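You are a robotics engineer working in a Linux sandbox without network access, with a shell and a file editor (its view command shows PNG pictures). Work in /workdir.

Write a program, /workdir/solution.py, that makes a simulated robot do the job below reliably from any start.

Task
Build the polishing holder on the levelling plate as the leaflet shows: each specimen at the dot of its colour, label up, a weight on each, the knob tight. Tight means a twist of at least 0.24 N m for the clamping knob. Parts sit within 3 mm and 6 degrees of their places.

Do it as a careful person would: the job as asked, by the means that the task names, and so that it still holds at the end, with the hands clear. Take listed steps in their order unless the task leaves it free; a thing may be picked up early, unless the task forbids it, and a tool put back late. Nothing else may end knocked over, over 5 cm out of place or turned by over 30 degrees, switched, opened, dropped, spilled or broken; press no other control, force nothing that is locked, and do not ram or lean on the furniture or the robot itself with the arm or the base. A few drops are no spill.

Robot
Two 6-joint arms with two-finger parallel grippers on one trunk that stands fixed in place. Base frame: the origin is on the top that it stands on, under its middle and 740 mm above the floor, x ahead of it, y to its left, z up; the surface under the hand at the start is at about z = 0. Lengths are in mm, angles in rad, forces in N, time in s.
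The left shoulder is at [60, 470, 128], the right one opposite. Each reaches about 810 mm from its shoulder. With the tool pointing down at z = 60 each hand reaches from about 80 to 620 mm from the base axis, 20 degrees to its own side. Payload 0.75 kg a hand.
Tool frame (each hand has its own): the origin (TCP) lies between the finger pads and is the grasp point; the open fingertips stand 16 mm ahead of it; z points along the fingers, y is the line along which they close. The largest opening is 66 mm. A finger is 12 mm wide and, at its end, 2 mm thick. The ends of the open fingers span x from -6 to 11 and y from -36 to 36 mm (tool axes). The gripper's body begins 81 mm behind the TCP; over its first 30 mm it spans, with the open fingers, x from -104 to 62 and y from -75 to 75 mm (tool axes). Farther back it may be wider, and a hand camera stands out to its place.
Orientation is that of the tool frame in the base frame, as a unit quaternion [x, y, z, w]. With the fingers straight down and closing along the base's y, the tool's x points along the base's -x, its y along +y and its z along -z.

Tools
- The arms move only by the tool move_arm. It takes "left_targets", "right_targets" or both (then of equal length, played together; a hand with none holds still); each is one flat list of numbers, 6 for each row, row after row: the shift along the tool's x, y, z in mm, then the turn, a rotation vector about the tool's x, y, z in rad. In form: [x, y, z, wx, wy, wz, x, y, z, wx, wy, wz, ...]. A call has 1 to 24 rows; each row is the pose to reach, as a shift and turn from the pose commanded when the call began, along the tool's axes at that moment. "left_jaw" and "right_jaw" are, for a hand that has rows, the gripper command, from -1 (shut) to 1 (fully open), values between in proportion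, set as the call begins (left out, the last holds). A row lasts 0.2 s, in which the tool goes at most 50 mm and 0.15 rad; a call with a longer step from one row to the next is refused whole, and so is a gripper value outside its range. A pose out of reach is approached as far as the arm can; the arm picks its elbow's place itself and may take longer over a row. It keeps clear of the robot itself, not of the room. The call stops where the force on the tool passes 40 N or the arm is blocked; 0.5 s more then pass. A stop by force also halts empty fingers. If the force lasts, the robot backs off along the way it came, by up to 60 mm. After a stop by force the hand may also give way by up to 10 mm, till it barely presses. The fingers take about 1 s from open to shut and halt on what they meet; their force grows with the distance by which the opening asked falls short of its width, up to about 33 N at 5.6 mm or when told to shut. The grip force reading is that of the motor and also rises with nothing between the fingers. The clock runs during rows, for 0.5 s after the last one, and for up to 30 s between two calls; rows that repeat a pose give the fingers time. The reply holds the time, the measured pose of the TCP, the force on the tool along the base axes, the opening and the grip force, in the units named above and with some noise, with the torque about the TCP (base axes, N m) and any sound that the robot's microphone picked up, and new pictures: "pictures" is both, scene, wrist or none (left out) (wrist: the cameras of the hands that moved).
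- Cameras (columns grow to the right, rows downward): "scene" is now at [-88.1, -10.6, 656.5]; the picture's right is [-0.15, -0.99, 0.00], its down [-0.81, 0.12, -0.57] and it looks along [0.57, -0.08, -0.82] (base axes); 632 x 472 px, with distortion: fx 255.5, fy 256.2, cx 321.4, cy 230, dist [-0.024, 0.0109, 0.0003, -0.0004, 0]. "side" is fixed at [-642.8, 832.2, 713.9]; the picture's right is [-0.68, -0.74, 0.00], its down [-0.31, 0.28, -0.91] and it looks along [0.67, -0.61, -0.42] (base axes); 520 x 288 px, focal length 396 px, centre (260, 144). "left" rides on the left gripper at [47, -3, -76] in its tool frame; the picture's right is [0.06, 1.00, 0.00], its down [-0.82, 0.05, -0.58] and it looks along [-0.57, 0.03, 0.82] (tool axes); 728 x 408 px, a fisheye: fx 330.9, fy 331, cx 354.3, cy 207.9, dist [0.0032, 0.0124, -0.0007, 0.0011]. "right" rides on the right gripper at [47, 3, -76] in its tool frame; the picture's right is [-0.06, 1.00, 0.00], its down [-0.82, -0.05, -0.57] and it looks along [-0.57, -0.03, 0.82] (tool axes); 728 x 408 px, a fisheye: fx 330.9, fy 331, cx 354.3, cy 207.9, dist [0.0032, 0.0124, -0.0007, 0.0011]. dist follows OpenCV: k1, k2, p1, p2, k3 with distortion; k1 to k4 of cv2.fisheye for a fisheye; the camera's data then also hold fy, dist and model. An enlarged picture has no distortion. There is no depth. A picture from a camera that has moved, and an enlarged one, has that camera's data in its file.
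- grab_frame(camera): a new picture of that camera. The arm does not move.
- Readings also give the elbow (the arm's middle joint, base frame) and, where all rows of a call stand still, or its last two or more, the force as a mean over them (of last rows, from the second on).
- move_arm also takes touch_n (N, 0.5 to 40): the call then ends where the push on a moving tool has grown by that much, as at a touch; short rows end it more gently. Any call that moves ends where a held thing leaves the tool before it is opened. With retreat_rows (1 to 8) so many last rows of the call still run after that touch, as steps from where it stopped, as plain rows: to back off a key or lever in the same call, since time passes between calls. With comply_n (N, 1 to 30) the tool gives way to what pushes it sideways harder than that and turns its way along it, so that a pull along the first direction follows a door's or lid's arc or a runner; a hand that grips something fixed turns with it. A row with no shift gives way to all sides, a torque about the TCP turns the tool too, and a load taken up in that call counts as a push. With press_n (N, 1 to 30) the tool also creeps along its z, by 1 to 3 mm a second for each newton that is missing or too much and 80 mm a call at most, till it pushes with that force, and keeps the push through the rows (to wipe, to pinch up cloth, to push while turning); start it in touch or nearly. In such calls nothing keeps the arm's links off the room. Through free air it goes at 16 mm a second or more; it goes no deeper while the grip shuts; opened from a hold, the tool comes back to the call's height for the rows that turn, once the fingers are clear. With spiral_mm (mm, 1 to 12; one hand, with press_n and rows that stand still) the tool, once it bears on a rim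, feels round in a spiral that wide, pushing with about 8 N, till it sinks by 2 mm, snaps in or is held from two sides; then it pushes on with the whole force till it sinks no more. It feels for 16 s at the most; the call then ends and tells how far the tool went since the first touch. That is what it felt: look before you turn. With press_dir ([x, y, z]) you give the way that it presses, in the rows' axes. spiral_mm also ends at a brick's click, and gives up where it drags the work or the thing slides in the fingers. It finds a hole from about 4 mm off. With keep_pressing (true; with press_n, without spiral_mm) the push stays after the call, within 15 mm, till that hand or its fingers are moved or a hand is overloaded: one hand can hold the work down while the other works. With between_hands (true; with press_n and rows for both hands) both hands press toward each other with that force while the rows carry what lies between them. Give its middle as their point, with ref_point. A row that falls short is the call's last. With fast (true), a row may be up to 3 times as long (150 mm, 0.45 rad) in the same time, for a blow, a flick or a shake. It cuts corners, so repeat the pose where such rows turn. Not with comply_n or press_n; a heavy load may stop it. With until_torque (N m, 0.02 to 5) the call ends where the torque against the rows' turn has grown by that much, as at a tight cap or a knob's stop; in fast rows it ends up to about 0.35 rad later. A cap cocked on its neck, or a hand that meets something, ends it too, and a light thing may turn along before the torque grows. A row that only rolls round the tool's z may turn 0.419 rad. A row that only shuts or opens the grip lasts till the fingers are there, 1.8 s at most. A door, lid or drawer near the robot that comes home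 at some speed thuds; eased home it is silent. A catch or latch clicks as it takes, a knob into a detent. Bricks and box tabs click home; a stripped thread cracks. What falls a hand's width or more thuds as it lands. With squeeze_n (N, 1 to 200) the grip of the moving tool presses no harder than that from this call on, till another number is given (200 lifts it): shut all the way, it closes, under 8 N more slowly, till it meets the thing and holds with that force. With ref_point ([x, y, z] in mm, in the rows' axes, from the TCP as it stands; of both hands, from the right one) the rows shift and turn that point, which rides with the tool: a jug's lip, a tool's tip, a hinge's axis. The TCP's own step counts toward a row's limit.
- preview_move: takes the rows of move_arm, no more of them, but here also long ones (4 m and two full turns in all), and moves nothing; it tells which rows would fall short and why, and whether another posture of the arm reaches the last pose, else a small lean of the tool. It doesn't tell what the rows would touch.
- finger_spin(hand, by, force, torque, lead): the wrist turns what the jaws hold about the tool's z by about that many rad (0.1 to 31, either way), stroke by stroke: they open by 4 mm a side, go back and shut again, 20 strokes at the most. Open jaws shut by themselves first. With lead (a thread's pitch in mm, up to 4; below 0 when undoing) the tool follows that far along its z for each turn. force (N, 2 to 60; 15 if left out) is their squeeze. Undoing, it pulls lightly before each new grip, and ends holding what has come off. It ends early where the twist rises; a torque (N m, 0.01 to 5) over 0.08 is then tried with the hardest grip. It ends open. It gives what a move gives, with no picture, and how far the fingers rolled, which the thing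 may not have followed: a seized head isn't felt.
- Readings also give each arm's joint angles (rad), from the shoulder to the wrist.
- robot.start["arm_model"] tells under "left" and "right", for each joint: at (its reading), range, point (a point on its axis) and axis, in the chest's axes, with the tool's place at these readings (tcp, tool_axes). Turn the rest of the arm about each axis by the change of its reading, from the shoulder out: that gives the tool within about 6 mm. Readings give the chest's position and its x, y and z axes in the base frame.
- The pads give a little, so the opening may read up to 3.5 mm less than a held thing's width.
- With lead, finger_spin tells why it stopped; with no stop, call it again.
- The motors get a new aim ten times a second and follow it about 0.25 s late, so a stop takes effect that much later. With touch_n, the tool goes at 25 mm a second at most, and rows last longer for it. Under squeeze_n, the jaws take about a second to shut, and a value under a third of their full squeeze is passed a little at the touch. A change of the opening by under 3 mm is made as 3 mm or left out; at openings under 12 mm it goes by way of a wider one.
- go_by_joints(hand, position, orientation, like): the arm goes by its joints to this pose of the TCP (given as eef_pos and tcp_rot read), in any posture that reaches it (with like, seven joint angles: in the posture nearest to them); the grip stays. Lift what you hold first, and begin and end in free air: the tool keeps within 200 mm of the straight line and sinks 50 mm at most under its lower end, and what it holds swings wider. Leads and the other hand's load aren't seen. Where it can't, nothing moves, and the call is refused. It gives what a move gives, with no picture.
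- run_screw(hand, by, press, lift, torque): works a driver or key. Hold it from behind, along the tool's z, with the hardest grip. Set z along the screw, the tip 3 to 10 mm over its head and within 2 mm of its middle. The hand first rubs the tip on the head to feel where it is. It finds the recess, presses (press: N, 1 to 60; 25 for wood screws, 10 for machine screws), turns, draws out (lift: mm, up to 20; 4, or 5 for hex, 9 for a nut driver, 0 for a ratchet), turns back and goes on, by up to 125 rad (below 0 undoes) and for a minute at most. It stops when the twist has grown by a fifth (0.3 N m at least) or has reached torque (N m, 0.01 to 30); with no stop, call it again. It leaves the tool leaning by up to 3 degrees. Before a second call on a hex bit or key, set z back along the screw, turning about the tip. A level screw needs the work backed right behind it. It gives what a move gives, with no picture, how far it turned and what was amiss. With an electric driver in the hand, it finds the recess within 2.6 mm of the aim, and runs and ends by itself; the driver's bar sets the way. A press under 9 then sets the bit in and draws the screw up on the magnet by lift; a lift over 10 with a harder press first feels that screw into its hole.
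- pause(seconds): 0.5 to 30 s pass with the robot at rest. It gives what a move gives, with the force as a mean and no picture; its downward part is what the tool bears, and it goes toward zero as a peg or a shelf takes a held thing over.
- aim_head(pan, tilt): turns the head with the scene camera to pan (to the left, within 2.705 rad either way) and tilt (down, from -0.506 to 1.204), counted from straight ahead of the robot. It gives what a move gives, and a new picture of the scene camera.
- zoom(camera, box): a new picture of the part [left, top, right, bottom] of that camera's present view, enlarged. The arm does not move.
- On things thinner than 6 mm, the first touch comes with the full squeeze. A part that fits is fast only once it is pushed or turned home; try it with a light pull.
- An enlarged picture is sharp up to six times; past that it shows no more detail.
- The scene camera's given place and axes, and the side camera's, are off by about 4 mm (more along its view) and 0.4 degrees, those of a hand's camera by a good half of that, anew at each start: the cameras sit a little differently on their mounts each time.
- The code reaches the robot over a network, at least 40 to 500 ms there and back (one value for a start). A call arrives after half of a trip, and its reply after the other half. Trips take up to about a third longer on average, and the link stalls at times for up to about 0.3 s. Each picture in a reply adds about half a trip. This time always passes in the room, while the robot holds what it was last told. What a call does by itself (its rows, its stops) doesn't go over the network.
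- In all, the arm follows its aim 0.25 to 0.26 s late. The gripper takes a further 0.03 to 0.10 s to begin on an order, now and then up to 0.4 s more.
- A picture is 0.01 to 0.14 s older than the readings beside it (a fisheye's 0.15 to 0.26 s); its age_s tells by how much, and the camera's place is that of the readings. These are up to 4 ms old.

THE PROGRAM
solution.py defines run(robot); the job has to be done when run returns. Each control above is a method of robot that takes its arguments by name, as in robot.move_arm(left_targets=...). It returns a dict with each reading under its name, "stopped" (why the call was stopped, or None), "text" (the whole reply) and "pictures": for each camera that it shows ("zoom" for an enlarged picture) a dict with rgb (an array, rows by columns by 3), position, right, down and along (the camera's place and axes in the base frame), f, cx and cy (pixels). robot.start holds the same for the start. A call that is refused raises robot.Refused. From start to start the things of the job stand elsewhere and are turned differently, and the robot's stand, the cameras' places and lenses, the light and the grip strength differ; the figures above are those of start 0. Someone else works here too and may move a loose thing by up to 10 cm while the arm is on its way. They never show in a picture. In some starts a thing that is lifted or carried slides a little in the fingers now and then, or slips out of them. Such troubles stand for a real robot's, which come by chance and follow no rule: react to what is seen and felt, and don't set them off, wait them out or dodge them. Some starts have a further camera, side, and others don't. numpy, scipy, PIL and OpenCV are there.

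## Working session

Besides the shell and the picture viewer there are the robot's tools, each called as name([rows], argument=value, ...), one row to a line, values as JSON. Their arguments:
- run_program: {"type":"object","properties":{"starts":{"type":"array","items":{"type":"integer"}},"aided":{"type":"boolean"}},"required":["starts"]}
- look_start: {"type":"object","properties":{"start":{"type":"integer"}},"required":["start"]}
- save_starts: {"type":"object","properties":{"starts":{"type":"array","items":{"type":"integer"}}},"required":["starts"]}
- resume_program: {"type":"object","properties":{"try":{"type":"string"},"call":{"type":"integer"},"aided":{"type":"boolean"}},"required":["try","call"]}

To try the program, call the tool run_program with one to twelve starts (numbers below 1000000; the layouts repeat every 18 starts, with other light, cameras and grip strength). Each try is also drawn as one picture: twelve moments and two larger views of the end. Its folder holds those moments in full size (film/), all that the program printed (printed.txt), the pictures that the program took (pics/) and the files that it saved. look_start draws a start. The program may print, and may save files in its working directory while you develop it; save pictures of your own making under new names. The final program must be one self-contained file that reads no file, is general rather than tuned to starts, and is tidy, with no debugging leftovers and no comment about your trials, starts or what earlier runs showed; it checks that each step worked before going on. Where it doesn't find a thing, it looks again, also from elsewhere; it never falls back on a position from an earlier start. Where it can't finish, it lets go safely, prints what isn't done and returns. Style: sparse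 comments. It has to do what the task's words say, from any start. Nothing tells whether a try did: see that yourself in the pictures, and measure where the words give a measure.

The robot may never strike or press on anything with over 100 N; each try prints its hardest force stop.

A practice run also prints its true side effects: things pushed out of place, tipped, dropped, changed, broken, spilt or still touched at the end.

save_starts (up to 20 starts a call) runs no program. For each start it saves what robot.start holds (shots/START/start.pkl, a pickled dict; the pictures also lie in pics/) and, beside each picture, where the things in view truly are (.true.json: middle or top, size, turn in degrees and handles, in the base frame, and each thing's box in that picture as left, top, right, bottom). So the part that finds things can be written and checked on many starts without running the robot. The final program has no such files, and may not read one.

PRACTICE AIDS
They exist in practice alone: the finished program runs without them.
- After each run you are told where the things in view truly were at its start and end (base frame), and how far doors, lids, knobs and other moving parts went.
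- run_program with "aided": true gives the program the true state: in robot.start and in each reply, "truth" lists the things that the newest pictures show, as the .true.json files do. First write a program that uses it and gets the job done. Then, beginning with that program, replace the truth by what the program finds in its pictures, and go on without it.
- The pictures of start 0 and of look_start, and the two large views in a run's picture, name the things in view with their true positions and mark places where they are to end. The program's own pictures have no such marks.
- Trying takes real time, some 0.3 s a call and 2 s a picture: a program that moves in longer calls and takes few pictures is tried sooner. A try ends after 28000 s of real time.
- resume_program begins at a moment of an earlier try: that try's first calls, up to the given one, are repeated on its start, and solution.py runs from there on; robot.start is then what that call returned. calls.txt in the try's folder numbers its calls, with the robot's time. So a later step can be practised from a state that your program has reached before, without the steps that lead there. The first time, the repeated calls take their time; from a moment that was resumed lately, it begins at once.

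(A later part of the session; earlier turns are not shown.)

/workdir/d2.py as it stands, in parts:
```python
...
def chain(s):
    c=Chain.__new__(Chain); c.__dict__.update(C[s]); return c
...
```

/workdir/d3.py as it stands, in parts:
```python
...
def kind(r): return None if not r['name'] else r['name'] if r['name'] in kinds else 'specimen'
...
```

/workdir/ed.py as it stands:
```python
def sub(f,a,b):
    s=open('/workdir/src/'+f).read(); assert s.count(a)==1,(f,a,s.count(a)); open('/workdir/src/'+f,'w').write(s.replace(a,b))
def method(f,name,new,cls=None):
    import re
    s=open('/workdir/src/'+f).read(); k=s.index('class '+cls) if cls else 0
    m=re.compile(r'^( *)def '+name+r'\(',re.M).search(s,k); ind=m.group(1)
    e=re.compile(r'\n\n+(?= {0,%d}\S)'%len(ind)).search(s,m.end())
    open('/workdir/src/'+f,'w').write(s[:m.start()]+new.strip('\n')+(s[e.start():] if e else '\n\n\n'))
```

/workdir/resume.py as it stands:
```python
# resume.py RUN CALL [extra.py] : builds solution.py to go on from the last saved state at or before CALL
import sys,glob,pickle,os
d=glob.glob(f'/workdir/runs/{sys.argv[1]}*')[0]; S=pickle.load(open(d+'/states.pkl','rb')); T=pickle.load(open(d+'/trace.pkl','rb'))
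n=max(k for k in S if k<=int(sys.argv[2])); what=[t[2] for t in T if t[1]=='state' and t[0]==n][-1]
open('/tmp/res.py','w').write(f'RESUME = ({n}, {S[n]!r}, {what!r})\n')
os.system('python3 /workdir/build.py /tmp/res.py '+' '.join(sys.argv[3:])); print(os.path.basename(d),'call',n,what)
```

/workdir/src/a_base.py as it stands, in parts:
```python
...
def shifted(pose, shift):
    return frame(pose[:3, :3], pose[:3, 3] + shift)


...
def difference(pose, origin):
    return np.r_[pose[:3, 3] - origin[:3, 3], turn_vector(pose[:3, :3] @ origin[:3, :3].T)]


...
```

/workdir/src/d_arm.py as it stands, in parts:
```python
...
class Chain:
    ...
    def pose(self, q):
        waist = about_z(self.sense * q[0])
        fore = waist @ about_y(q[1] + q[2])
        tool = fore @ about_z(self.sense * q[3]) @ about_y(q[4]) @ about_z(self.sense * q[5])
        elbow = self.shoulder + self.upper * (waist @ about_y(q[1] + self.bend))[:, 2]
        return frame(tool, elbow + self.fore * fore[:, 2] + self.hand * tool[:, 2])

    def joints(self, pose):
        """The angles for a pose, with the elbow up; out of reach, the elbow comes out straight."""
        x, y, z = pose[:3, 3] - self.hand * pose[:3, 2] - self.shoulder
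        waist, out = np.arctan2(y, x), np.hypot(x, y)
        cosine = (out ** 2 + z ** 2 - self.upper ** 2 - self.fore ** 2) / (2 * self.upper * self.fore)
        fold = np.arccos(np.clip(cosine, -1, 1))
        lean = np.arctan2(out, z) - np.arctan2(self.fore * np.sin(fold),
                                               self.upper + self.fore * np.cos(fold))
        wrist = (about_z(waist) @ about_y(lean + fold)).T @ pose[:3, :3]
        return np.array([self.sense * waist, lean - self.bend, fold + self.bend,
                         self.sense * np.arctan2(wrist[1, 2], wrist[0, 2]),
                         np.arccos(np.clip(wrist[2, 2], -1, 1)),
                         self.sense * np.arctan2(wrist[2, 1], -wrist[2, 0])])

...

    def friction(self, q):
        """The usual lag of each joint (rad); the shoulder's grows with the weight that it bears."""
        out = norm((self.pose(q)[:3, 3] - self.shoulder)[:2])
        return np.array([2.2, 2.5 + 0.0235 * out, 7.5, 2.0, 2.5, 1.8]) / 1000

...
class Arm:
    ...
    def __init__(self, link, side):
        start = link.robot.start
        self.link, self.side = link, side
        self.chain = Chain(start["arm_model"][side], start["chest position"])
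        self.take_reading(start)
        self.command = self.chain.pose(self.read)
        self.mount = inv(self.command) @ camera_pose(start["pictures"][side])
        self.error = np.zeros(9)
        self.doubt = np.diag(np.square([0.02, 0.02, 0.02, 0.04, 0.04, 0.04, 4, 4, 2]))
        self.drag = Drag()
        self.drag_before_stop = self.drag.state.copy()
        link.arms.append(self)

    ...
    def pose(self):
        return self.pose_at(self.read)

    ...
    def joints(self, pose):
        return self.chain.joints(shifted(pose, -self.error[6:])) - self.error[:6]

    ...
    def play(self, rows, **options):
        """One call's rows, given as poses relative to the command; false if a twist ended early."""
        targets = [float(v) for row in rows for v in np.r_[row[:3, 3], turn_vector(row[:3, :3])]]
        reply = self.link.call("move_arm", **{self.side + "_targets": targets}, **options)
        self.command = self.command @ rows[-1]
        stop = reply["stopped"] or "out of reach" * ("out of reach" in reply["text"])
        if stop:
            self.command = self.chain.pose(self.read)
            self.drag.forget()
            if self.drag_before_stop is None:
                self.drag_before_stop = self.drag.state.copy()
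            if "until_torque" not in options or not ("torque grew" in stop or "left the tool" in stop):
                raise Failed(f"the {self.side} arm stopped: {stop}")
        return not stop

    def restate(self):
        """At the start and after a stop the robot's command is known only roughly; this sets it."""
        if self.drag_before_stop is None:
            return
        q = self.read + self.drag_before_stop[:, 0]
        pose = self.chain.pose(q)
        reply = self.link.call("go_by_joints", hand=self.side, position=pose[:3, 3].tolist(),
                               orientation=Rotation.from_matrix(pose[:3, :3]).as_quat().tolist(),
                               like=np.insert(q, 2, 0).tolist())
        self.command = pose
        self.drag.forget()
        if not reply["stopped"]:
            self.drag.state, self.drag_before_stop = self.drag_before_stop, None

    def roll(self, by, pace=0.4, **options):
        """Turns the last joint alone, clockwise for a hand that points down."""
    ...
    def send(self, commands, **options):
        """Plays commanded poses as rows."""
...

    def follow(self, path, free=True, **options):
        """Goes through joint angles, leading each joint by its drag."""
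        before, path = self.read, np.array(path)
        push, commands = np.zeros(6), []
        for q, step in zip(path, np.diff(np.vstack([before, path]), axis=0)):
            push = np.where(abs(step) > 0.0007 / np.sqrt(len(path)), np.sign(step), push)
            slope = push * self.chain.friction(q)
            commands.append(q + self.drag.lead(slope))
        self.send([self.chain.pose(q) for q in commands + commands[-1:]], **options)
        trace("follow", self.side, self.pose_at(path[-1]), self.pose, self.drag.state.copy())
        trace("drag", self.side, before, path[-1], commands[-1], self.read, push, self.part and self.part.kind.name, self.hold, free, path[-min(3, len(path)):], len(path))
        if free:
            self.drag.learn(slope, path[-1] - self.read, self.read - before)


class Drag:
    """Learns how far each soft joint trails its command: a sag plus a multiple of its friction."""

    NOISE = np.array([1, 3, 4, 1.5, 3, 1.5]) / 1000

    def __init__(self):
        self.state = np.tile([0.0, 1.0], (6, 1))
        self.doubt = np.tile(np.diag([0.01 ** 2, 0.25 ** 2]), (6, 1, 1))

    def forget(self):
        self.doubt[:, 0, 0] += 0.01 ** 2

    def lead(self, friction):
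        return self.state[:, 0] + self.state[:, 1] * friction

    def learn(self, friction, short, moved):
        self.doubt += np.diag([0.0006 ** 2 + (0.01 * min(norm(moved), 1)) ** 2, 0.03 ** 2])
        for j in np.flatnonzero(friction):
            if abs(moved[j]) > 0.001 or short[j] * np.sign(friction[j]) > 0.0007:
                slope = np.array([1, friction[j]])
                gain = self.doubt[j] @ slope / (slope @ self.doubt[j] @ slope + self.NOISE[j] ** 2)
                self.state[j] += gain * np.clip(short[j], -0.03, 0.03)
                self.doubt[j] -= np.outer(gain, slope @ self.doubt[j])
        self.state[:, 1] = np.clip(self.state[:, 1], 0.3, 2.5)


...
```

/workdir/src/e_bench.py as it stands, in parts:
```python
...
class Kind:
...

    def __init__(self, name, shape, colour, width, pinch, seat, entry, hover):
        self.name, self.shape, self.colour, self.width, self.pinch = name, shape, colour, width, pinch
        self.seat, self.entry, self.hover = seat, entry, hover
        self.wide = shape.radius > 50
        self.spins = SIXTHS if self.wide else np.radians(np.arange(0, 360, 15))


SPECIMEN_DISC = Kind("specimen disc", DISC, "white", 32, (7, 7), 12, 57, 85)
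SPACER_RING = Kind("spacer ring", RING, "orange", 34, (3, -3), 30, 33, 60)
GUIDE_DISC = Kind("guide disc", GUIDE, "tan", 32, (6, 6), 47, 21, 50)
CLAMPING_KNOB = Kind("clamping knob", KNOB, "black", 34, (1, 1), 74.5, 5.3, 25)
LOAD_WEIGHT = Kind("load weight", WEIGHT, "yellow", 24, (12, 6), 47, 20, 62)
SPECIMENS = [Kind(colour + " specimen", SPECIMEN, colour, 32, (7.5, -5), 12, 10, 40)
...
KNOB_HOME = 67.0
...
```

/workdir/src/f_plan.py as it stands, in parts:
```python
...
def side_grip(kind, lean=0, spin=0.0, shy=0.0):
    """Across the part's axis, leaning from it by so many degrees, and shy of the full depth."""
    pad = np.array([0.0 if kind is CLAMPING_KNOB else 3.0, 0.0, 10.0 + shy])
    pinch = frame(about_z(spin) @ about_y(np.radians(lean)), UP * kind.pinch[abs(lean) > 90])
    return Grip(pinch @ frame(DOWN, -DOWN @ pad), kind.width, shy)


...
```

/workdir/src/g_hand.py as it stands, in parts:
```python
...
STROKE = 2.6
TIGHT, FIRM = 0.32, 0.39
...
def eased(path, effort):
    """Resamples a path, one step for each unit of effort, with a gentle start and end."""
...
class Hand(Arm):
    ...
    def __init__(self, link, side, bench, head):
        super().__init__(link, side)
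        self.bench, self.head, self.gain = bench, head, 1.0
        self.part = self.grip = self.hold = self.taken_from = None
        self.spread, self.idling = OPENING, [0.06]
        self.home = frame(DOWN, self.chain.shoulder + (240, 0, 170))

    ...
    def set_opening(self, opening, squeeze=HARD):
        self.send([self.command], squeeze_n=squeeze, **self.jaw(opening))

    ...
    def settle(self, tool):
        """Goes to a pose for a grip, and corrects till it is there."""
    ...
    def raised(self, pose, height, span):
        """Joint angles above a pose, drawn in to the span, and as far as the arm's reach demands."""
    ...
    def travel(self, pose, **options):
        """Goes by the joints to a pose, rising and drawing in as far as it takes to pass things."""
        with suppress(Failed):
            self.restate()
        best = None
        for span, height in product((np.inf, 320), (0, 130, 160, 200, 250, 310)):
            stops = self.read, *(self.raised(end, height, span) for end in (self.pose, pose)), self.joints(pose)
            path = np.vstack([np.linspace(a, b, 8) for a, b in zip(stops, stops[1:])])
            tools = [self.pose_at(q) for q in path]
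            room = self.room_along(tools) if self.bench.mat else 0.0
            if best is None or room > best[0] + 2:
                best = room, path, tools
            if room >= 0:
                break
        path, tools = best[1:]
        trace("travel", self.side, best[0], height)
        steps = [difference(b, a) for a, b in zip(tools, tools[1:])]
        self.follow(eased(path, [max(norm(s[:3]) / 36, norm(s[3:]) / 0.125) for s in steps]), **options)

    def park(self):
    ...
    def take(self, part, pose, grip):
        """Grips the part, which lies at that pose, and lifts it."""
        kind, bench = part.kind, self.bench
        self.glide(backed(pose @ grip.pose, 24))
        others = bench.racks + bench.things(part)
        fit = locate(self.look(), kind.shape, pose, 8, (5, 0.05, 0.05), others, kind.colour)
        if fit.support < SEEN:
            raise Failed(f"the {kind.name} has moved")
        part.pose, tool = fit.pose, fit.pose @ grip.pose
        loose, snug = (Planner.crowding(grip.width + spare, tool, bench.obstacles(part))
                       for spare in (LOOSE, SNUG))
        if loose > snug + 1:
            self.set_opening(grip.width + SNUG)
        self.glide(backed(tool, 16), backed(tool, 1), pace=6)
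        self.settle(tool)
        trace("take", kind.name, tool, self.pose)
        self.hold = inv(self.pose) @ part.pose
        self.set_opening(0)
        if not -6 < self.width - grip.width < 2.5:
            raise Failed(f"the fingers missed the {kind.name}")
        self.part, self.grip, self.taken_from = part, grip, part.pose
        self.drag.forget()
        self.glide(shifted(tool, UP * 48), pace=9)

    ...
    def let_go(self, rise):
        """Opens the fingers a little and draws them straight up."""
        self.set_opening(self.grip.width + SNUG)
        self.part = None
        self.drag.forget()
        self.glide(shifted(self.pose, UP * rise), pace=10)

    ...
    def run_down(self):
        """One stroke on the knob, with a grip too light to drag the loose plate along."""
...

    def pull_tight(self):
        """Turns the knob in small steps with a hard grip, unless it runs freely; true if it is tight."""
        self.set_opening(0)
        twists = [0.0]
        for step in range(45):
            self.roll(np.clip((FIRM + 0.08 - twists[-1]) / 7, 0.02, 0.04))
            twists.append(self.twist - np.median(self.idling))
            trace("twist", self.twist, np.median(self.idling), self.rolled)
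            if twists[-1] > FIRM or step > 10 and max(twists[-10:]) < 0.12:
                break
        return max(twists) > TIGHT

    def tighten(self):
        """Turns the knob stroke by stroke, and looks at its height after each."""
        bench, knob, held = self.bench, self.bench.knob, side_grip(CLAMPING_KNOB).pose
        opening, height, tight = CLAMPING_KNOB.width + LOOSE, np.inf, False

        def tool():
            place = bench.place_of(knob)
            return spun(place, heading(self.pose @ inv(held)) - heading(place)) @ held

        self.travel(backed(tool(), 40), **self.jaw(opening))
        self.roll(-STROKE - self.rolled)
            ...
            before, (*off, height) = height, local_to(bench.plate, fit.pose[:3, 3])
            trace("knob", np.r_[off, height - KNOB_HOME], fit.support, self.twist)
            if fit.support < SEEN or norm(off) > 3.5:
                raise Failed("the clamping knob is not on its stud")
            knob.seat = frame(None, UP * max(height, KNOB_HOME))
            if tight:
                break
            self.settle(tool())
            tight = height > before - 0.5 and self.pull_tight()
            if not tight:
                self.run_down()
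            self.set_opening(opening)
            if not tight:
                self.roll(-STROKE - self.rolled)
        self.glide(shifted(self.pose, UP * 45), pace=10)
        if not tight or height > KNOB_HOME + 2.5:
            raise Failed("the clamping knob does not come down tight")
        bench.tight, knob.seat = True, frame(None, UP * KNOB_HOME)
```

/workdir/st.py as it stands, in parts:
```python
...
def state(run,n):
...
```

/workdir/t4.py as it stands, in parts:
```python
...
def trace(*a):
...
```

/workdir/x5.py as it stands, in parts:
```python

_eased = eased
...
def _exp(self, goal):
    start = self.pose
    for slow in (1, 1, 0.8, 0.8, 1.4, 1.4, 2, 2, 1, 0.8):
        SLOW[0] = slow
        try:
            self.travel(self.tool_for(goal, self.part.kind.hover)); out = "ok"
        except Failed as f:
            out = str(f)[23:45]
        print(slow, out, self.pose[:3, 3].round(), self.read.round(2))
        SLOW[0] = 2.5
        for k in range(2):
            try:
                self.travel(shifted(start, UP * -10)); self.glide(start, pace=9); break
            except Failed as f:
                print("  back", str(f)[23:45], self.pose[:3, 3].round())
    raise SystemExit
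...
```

```bash
cd /workdir; export OMP_NUM_THREADS=1; cp -r src /tmp/src_033; cat > /tmp/e.py <<'E'
import sys; sys.path.insert(0,'/workdir')
from ed import *
sub('e_bench.py','''seat, entry, hover):
''','''seat, entry, hover, mass=0.0):
''')
sub('e_bench.py','self.seat, self.entry, self.hover = seat, entry, hover','self.seat, self.entry, self.hover, self.mass = seat, entry, hover, mass')
sub('e_bench.py','12, 57, 85)','12, 57, 85, mass=0.4)')
sub('e_bench.py','47, 21, 50)','47, 21, 50, mass=0.17)')
sub('e_bench.py','47, 20, 62)','47, 20, 62, mass=0.1)')
sub('d_arm.py','''    def friction(self, q):
''','''    def sag(self, q, load):
        """How far (rad) the joints give under the weight of the arm and of a load (kg)."""
        elbow, fore = self.upper * np.sin(q[1] + self.bend), self.fore * np.sin(q[1] + q[2])
        out = norm((self.pose(q)[:3, 3] - self.shoulder)[:2])
        return np.array([0, 2500 + 45 * elbow + 29 * fore + 42 * load * out,
                         6 * fore + (20 + 42 * load) * (out - elbow), 0, 0, 0]) / 1e6

    def friction(self, q):
''')
sub('d_arm.py','''        self.drag = Drag()
''','''        self.drag, self.part = Drag(), None
''')
sub('d_arm.py','''    def joints(self, pose):
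        return self.chain.joints(shifted(pose, -self.error[6:])) - self.error[:6]
''','''    def joints(self, pose):
        return self.chain.joints(shifted(pose, -self.error[6:])) - self.error[:6]

    def lifted(self, q):
        """The joint angles, raised by as much as the joints will sag."""
        return q - self.chain.sag(q, self.part.kind.mass if self.part else 0.0)
''')
sub('d_arm.py','q = self.read + self.drag_before_stop[:, 0]','q = self.lifted(self.read) + self.drag_before_stop[:, 0]')
sub('d_arm.py','''        self.command = pose
        self.drag.forget()
        if not reply["stopped"]:
            self.drag.state, self.drag_before_stop = self.drag_before_stop, None
''','''        self.command = pose
        if not reply["stopped"]:
            self.drag, self.drag_before_stop = self.drag_before_stop, None
''')
sub('d_arm.py','+ self.drag_before_stop[:, 0]','+ self.drag_before_stop.lead(0)')
sub('d_arm.py','''        self.drag_before_stop = self.drag.state.copy()
        link''','''        self.drag_before_stop = Drag()
        link''')
sub('d_arm.py','''            self.drag.forget()
            if self.drag_before_stop is None:
                self.drag_before_stop = self.drag.state.copy()
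''','''            self.drag_before_stop = self.drag_before_stop or deepcopy(self.drag)
            self.drag.forget()
''')
sub('d_arm.py','commands.append(q + self.drag.lead(slope))','commands.append(self.lifted(q) + self.drag.lead(slope))')
sub('d_arm.py','''    def follow(self, path''','''    def rest(self):
        """Sets the command so that it urges no joint either way."""
        self.send([self.chain.pose(self.lifted(self.read) + self.drag.lead(0))])

    def follow(self, path''')
sub('d_arm.py','trails its command: a sag plus a multiple','trails its command: an offset plus a multiple')
sub('d_arm.py','np.diag([0.01 ** 2, 0.25 ** 2])','np.diag([0.004 ** 2, 0.25 ** 2])')
sub('d_arm.py','self.doubt[:, 0, 0] += 0.01 ** 2','self.doubt[:, 0, 0] += 0.005 ** 2')
sub('d_arm.py','np.diag([0.0006 ** 2 + (0.01 * min(norm(moved), 1)) ** 2, 0.03 ** 2])','np.diag([0.0006 ** 2, 0.03 ** 2])')
sub('g_hand.py','self.part = self.grip = self.hold','self.grip = self.hold')
sub('g_hand.py','''part, grip, part.pose
        self.drag.forget()
''','''part, grip, part.pose
''')
sub('g_hand.py','''        self.part = None
        self.drag.forget()
''','''        self.part = None
''')
sub('g_hand.py','''        steps = [difference(b, a) for a, b in zip(tools, tools[1:])]
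        self.follow(eased(path, [max(norm(s[:3]) / 36, norm(s[3:]) / 0.125) for s in steps]), **options)
''','''        steps = np.array([difference(b, a) for a, b in zip(tools, tools[1:])])
        # A nearly straight elbow has to fold slowly, or its effort reads as a force on the tool.
        folding = abs(np.diff(path[:, 2])) / np.sin(np.clip(path[1:, 2] - self.chain.bend, 0.4, 1.5)) ** 2
        effort = norm(steps[:, :3], axis=1) / 36, norm(steps[:, 3:], axis=1) / 0.125, folding / 0.2
        self.follow(eased(path, np.max(effort, 0)), **options)
''')
sub('g_hand.py','''            stops = self.read, *(self.raised(end, height, span) for end in (self.pose, pose)), self.joints(pose)
''','''            above = [self.raised(end, height, span) for end in (self.pose, pose)]
            stops = self.read, *above, self.joints(pose)
''')
method('g_hand.py','pull_tight','''
    def pull_tight(self):
        """One stroke with a hard grip, in small steps once the knob bears; true if that makes it tight."""
        self.set_opening(0)
        if self.roll(STROKE - self.rolled, 0.1, until_torque=0.12):
            return False
        twists = [0.0]
        for step in range(45):
            self.roll(np.clip((FIRM + 0.08 - twists[-1]) / 7, 0.02, 0.04))
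            twists.append(self.twist - np.median(self.idling))
            trace("twist", self.twist, np.median(self.idling), self.rolled)
            runs_freely = step > 10 and max(twists[-10:]) < 0.12
            if twists[-1] > FIRM or runs_freely or self.rolled > STROKE + 0.3:
                break
        return max(twists) > TIGHT
''')
sub('g_hand.py','''            tight = height > before - 0.5 and self.pull_tight()
            if not tight:
                self.run_down()
            self.set_opening(opening)
            if not tight:
''','''            self.rest()
            if KNOB_HOME + 2.6 < height < before - 0.5:
                self.run_down()
            else:
                tight = self.pull_tight()
            self.set_opening(opening)
            if not tight:
                self.settle(tool())
''')
sub('g_hand.py','side_grip(CLAMPING_KNOB).pose','side_grip(CLAMPING_KNOB, shy=1.0).pose')
E
python3 /tmp/e.py; head -30 src/a_base.py; grep -n "drag" src/*.py | grep -v "^src/d_arm"
```

```text
"""Builds the polishing holder: disc, specimens, ring, guide disc, knob, weights."""
from contextlib import suppress
from functools import lru_cache
from itertools import product

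import cv2
import numpy as np
from numpy.linalg import inv, norm
from scipy.optimize import linear_sum_assignment
from scipy.spatial.transform import Rotation

UP = np.array([0.0, 0.0, 1.0])
SIXTHS = np.radians(np.arange(0, 360, 60))
ONE_SIXTH = np.radians(np.arange(0, 60, 5))


class Failed(Exception):
    """A step did not work out."""


TROUBLES = Failed, ValueError, cv2.error


# ---------------------------------------------------------------- geometry

def unit(v):
    return np.asarray(v, float) / max(norm(v), 1e-9)


def turn(vector):
src/g_hand.py:87:        known_drag = self.drag.state.copy()
src/g_hand.py:93:                self.drag.state = known_drag
src/g_hand.py:344:        """One stroke on the knob, with a grip too light to drag the loose plate along."""
```

```bash
cd /workdir; export OMP_NUM_THREADS=1; python3 - <<'E'
import sys; sys.path.insert(0,'/workdir')
from ed import *
sub('a_base.py','from functools','from copy import deepcopy\nfrom functools')
E
cat > x6.py <<'E'

_load = load_state
def load_state(data, robot):
    job = _load(data, robot)
    for hand in job.hands:
        hand.drag = Drag()
        hand.drag_before_stop = None if hand.drag_before_stop is None else Drag()
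    return job
E
sed -i 's/for slow in (1, 1, 0.8, 0.8, 1.4, 1.4, 2, 2, 1, 0.8)/for slow in (1,) * 14/; s/SLOW\[0\] = 2.5/SLOW[0] = 1/' x5.py; python3 resume.py 033_start198 36 x5.py x6.py
```

```text
033_start198 call 35 step
```

resume_program(try="033_start198", call=35)

```text
start 198: the program ran to its end; ended at 224 s after 51 calls; force stops 0; side effects: ph disc is still touched; picture: runs/035_start198/film.png
truly, at the start (base frame, mm): specimen disc middle [253.0, 95.0, 20.0], turned -90.0 degrees; guide disc middle [476.0, 194.0, 19.0], turned -10.0 degrees; spacer ring middle [187.0, 243.0, 14.0], turned 102.0 degrees; green specimen middle [241.0, -344.0, 20.0], turned -94.0 degrees; load weight middle [320.0, -270.0, 32.0], turned -90.0 degrees; black specimen middle [66.0, -125.0, 12.0], turned -125.0 degrees; load weight middle [320.0, -340.0, 32.0], turned -90.0 degrees; yellow specimen middle [94.0, -267.0, 12.0], turned -125.0 degrees; load weight middle [309.0, -462.0, 31.0], turned -19.0 degrees; red specimen middle [229.0, -463.0, 20.0], turned 69.0 degrees; load weight middle [369.0, -244.0, 32.0], turned 12.0 degrees; blue specimen middle [175.0, -323.0, 20.0], turned -101.0 degrees; load weight middle [380.0, -340.0, 32.0], turned -90.0 degrees; white specimen middle [258.0, -270.0, 20.0], turned -90.0 degrees; load weight middle [348.0, -408.0, 31.0], turned -169.0 degrees; clamping knob middle [291.0, 262.0, 17.0], turned 83.0 degrees
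truly, at the end (base frame, mm): specimen disc middle [252.0, 95.0, 66.0], turned -90.0 degrees; guide disc middle [476.0, 194.0, 19.0], turned -10.0 degrees; spacer ring middle [187.0, 243.0, 14.0], turned 102.0 degrees; green specimen middle [241.0, -344.0, 20.0], turned -94.0 degrees; load weight middle [320.0, -270.0, 32.0], turned -90.0 degrees; black specimen middle [66.0, -125.0, 12.0], turned -125.0 degrees; load weight middle [320.0, -340.0, 32.0], turned -90.0 degrees; yellow specimen middle [94.0, -267.0, 12.0], turned -125.0 degrees; load weight middle [309.0, -462.0, 31.0], turned -19.0 degrees; red specimen middle [229.0, -463.0, 20.0], turned 69.0 degrees; load weight middle [369.0, -244.0, 32.0], turned 12.0 degrees; blue specimen middle [175.0, -323.0, 20.0], turned -101.0 degrees; load weight middle [380.0, -340.0, 32.0], turned -90.0 degrees; white specimen middle [258.0, -270.0, 20.0], turned -90.0 degrees; load weight middle [348.0, -408.0, 31.0], turned -169.0 degrees; clamping knob middle [291.0, 262.0, 17.0], turned 83.0 degrees
1 ok [ 274. -113.  134.] [ 1.02  0.1   1.78  0.08  1.03 -0.22]
1 ok [ 273. -111.  133.] [ 1.02  0.1   1.77  0.08  1.04 -0.22]
1 ok [ 274. -113.  132.] [ 1.02  0.1   1.78  0.09  1.03 -0.23]
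1 ok [ 272. -114.  130.] [ 1.02  0.1   1.79  0.09  1.03 -0.22]
1 ok [ 272. -113.  131.] [ 1.02  0.1   1.78  0.08  1.03 -0.22]
1 ok [ 272. -112.  135.] [ 1.02  0.09  1.78  0.08  1.03 -0.22]
1 ok [ 274. -114.  133.] [ 1.01  0.09  1.79  0.09  1.03 -0.23]
1 ok [ 272. -113.  135.] [ 1.02  0.09  1.79  0.08  1.03 -0.22]
1 ok [ 271. -112.  133.] [ 1.03  0.09  1.79  0.08  1.03 -0.22]
1 ok [ 273. -113.  134.] [ 1.02  0.09  1.78  0.09  1.03 -0.22]
1 ok [ 273. -114.  133.] [ 1.02  0.09  1.79  0.09  1.02 -0.23]
1 ok [ 273. -114.  132.] [ 1.02  0.1   1.78  0.08  1.03 -0.22]
1 ok [ 272. -114.  131.] [ 1.02  0.1   1.79  0.08  1.03 -0.22]
1 ok [ 273. -114.  131.] [ 1.02  0.09  1.79  0.08  1.03 -0.22]
  self.move(part)
    ~~~~~~~~~^^^^^^
  File "solution.py", line 1762, in move
    hand.build_in(goal)
    ~~~~~~~~~~~~~^^^^^^
  File "solution.py", line 2011, in _exp
    raise SystemExit
SystemExit
```

```bash
cd /workdir; ls; wc -l src/*
```

```text
an1.py
build.py
d1.py
d2.py
d3.py
d4.py
dev.py
e1.py
e2.py
e3.py
e4.py
ed.py
exp0.py
ins.py
j.py
k1.py
k10.py
k11.py
k12.py
k13.py
k14.py
k15.py
k16.py
k2.py
k3.py
k4.py
k5.py
k6.py
k7.py
k8.py
k9.py
kin0.py
m1.py
m2.py
m3.py
m4.py
meas.py
mont.py
ov.py
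pics
rep.py
resume.py
runs
shots
solution.py
src
st.py
start0
t1.py
t2.py
t3.py
t4.py
v
v1.py
v2.py
v3.py
v4.py
v5.py
x1.py
x2.py
x3.py
x4.py
x5.py
x6.py
  100 src/a_base.py
  175 src/b_shape.py
  266 src/c_view.py
  232 src/d_arm.py
  324 src/e_bench.py
  151 src/f_plan.py
  401 src/g_hand.py
  277 src/h_job.py
   63 src/z_trace.py
 1989 total
```

```bash
cd /workdir; cat src/h_job.py
```

```text
# ---------------------------------------------------------------- the job

class Job:
    def __init__(self, robot):
        self.link, self.bench = Link(robot), Bench()
        self.head = Head(self.link)
        self.hands = [Hand(self.link, side, self.bench, self.head) for side in ("left", "right")]
        self.ready, self.last_part = False, None

    def park(self, but=None):
        for hand in self.hands:
            if hand is not but:
                hand.park()

    def bring(self, hand, pose, opening=OPENING):
        """Takes one hand to a pose, with the other out of its way."""
        self.park(but=hand)
        hand.travel(pose, **hand.jaw(opening))
        return hand

    def nearest_first(self, pose):
        return sorted(self.hands, key=lambda hand: norm(hand.chain.shoulder - pose[:3, 3]))

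    def find_plate(self):
        """Returns a close view of the plate, its fit in that, and where that puts it on the mat."""
        self.park()
        for angles in ((0.0, 1.1), (0.25, 0.95), (-0.25, 0.95), (0.0, 1.1)):
            self.head.aim(*angles)
            view = self.head.look(box_around((300, 0, 0), (300, 520, 0)))
            guesses = [frame(None, (x, 0, PLATE_HEIGHT)) for x in range(120, 480, 20)]
            fits = [match(view, PLATE, [guess], 350, (10, 0.02, 1)) for guess in guesses]
            fits = [fit for fit in fits if abs(fit.pose[2, 3] - PLATE_HEIGHT) < 25]
            for fit in sorted(fits, key=lambda fit: -fit.support)[:4]:
                near = self.head.look(box_around(fit.pose[:3, 3], (125, 125, 10)))
                fit = locate(near, PLATE, fit.pose, 20, (15, 0.05, 0.2), spins=ONE_SIXTH)
                if fit.support > 0.4:
                    middle = near.on_level(near.project(fit.pose[:3, 3]), PLATE_HEIGHT)
                    return near, fit, frame(about_z(heading(fit.pose)), middle)
        raise Failed("the levelling plate is not seen")

    def get_bearings(self):
        """The plate lies level on the mat; that sets the scene camera right, and then the arms."""
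        bench, head = self.bench, self.head
        near, fit, bench.plate = self.find_plate()
        head.fix = head.fix @ inv(near.pose) @ bench.plate @ inv(fit.pose) @ near.pose
        head.gain = near.gain = mat_gain(near, fit.pose)
        near.place(bench.plate @ inv(fit.pose) @ near.pose)
        bench.read_dots(near)
        view = head.look(box_around(bench.plate[:3, 3] + (90, 0, 0), (270, 440, 20)))
        bench.find_fixtures(view)
        bench.find_racks(view, head.look)
        self.survey()
        for hand in self.hands[::-1]:
            self.park(but=hand)
            hand.calibrate()
        self.ready = True

    def survey(self):
        """Looks over the table for the loose parts, and farther out if any is missing."""
        bench, sightings = self.bench, []
        self.park()
        near = product((135, 395), (-310, -20, 270))
        far = [*product((60, 330, 600), (-500, 480)), *product((0, 600), (-180, 170))]
        for spots in (near, far):
            for x, y in spots:
                sightings += bench.detect(self.head.look(box_around((x, y, 25), (165, 200, 25))))
            bench.take_stock(sightings)
            if all(part.pose is not None for part in bench.loose()):
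                break
        trace("survey", [(part.kind.name, part.pose) for part in bench.loose()])
        return sightings

    def search(self, part):
        """Looks for a missing part again, then with the hands' cameras."""
        sightings = self.survey()
        for hand, side in zip(self.hands, (1, -1)):
            for y, x in product((0, 170, 340, 510), (0, 160, 320, 480)):
                pose = hand.vantage(np.array([x, side * y, 0.0]), 300)
                if part.pose is None and pose is not None:
                    with suppress(Failed):
                        sightings += self.bench.detect(self.bring(hand, pose).look())
                        self.bench.take_stock(sightings)
        if part.pose is None:
            raise Failed(f"the {part.kind.name} is not seen")

    def inspect(self, part):
        """Looks at a part from farther off, and from another side after each failure with it."""
        roll = (0.0, 1.2, -1.2)[count_near(part.pose, self.bench.failures) % 3]
        for hand in self.nearest_first(part.pose):
            pose = hand.vantage(part.pose[:3, 3], 170 + part.kind.shape.radius, roll)
            if pose is not None:
                return self.bring(hand, pose).find(part)

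    def move(self, part):
        """Takes the part to its seat, or to a place from which it can get there."""
        planner = Planner(self.bench, part, self.hands, usual_grips(part.kind), awkward_grips(part.kind))
        looked = []
        for _ in range(4):
            (hand, grip), pose, goal, final = planner.choose()
            start = backed(pose @ grip.pose, APPROACH)
            step = difference(start, hand.pose)
            near = norm(step[:3]) < 45 and norm(step[3:]) < 0.45
            if near and hand in looked and hand.spread == grip.width + LOOSE:
                break
            self.bring(hand, start, grip.width + LOOSE)
            if len(looked) >= 2 and hand in looked:
                break
            hand.find(part)
            looked.append(hand)
        part.tried.append(pose @ grip.pose)
        hand.take(part, pose, grip)
        if final:
            hand.build_in(goal)
            self.check(hand, part, goal)
        else:
            hand.set_down(goal)
        part.tried.pop()

    def advance(self, part):
        """Finds the part and moves it; the specimens are checked before they are covered."""
        bench = self.bench
        if part.pose is None:
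            self.search(part)
        if part.kind in (SPACER_RING, GUIDE_DISC) and not bench.on_holder(part):
            self.confirm()
        bench.failures.append(part.pose)
        if count_near(part.pose, bench.failures) > 1:
            self.inspect(part)
        self.move(part)
        bench.failures.pop()

    def view_holder(self):
        self.park()
        return self.head.look(box_around(self.bench.plate[:3, 3] + 35 * UP, (100, 100, 35)))

    def view_holder_closely(self):
        for hand in self.nearest_first(self.bench.plate):
            pose = hand.vantage(self.bench.plate[:3, 3] + 30 * UP, 210)
            if pose is not None:
                return self.bring(hand, pose).sight()
        raise Failed("the holder is out of reach")

    def check(self, hand, part, goal):
        """Looks whether the part sits in its place, if need be with both cameras."""
        bench, kind = self.bench, part.kind
        pose = None if kind.wide else bench.sits(hand.sight(), part, goal)
        if pose is None:
            pose = bench.sits(self.view_holder(), part, goal)
        if pose is None:
            raise Failed(f"the {kind.name} does not sit right")
        bench.seat(part, goal, pose)

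    def audit(self):
        """Looks whether the uncovered parts still sit; those that don't count as loose again."""
        bench = self.bench
        amiss = bench.exposed()
        for look in (self.view_holder, self.view_holder_closely):
            if amiss:
                view = look()
                amiss = [part for part in amiss if bench.sits(view, part, bench.place_of(part)) is None]
        for part in amiss:
            part.seat = part.pose = None
        return not amiss

    def confirm(self):
        if not self.audit():
            raise Failed("a part has left its place")

    def put_down(self, hand):
        """Sets what the hand holds on a free place, or else back where it was."""
        planner = Planner(self.bench, hand.part, [hand], [hand.grip])
        options = [option for pose in planner.free_places(upright=True)
                   for option in planner.table([pose], "stop").values()]
        hand.set_down(min(options, key=lambda option: option[0], default=(0, hand.taken_from))[1])

    def draw_back(self):
        """Raises the hands; one that has lost its part opens first."""
        for hand in self.hands:
            if hand.has_lost_part():
                hand.part = None
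            if not hand.part and hand.width < hand.spread - 3:
                hand.set_opening(hand.spread)
            if hand.pose[2, 3] < 170:
                hand.glide(shifted(hand.pose, UP * min(190 - hand.pose[2, 3], 70)), pace=10)

    def recover(self):
        """Frees the hands and looks at everything anew."""
        bench, part = self.bench, self.last_part
        self.draw_back()
        if not self.ready:
            return
        with suppress(Failed):
            pose = self.find_plate()[2]
            askew = wrap(heading(pose) - heading(bench.plate), np.pi / 3)
            trace("plate", (pose - bench.plate)[:3, 3], askew)
            if norm((pose - bench.plate)[:3, 3]) > 2.5 or abs(askew) > 0.03:
                bench.plate = frame(about_z(heading(bench.plate) + askew), pose[:3, 3])
        if bench.knob.seat is not None and not bench.tight:
            self.audit()
        elif part is not None and part.seat is None and all(hand.part is None for hand in self.hands):
            view, part.pose = self.view_holder(), None
            for goal in bench.seats(part.kind):
                seen = bench.sits(view, part, goal)
                if seen is not None:
                    bench.seat(part, goal, seen)
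                    break
        self.survey()
        for hand in self.hands:
            if hand.part:
                self.put_down(hand)

    def next_part(self):
        """The next part by the leaflet; of its like, first what lies on the holder or has fallen over."""
        bench = self.bench
        loose = bench.loose()
        alike = [part for part in loose if part.kind.shape is loose[0].kind.shape]

        def urgency(part):
            if part.pose is None:
                return 2, 0, 0
            return (bench.on_holder(part), -count_near(part.pose, bench.failures),
                    part.kind is LOAD_WEIGHT and round(tilt(part.pose)))

        return max(alike, key=urgency)

    def step(self):
        """Does what comes next; true when nothing is left."""
        bench = self.bench
        if not self.ready:
            self.get_bearings()
        elif bench.knob.seat is not None and not bench.tight:
            hand = self.nearest_first(bench.plate)[0]
            self.park(but=hand)
            hand.tighten()
        elif bench.loose():
            self.last_part = self.next_part()
            self.advance(self.last_part)
        else:
            self.last_part = None
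            self.confirm()
            return True
        return False

    def finish(self):
        """Lets go, takes the hands away and tells what is left."""
        for hand in self.hands:
            with suppress(*TROUBLES):
                self.draw_back()
                if hand.part:
                    self.put_down(hand)
        for hand in self.hands:
            with suppress(*TROUBLES):
                hand.park()
        left = [f"{part.kind.name} not in place" for part in self.bench.loose()]
        left += ["knob not tight"] * (not self.bench.tight)
        print("Not done: " + ", ".join(left) if left else "The holder is built.")

    def run(self):
        troubles = 0
        for _ in range(80):
            try:
                if troubles:
                    self.recover()
                if self.step():
                    break
                troubles = 0
            except TROUBLES as trouble:
                print(f"Trouble: {trouble}")
                trace("trouble", repr(trouble), traceback.format_exc())
                troubles += 1
                if troubles == 8:
                    break
        self.finish()


def run(robot):
    Job(robot).run()
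```

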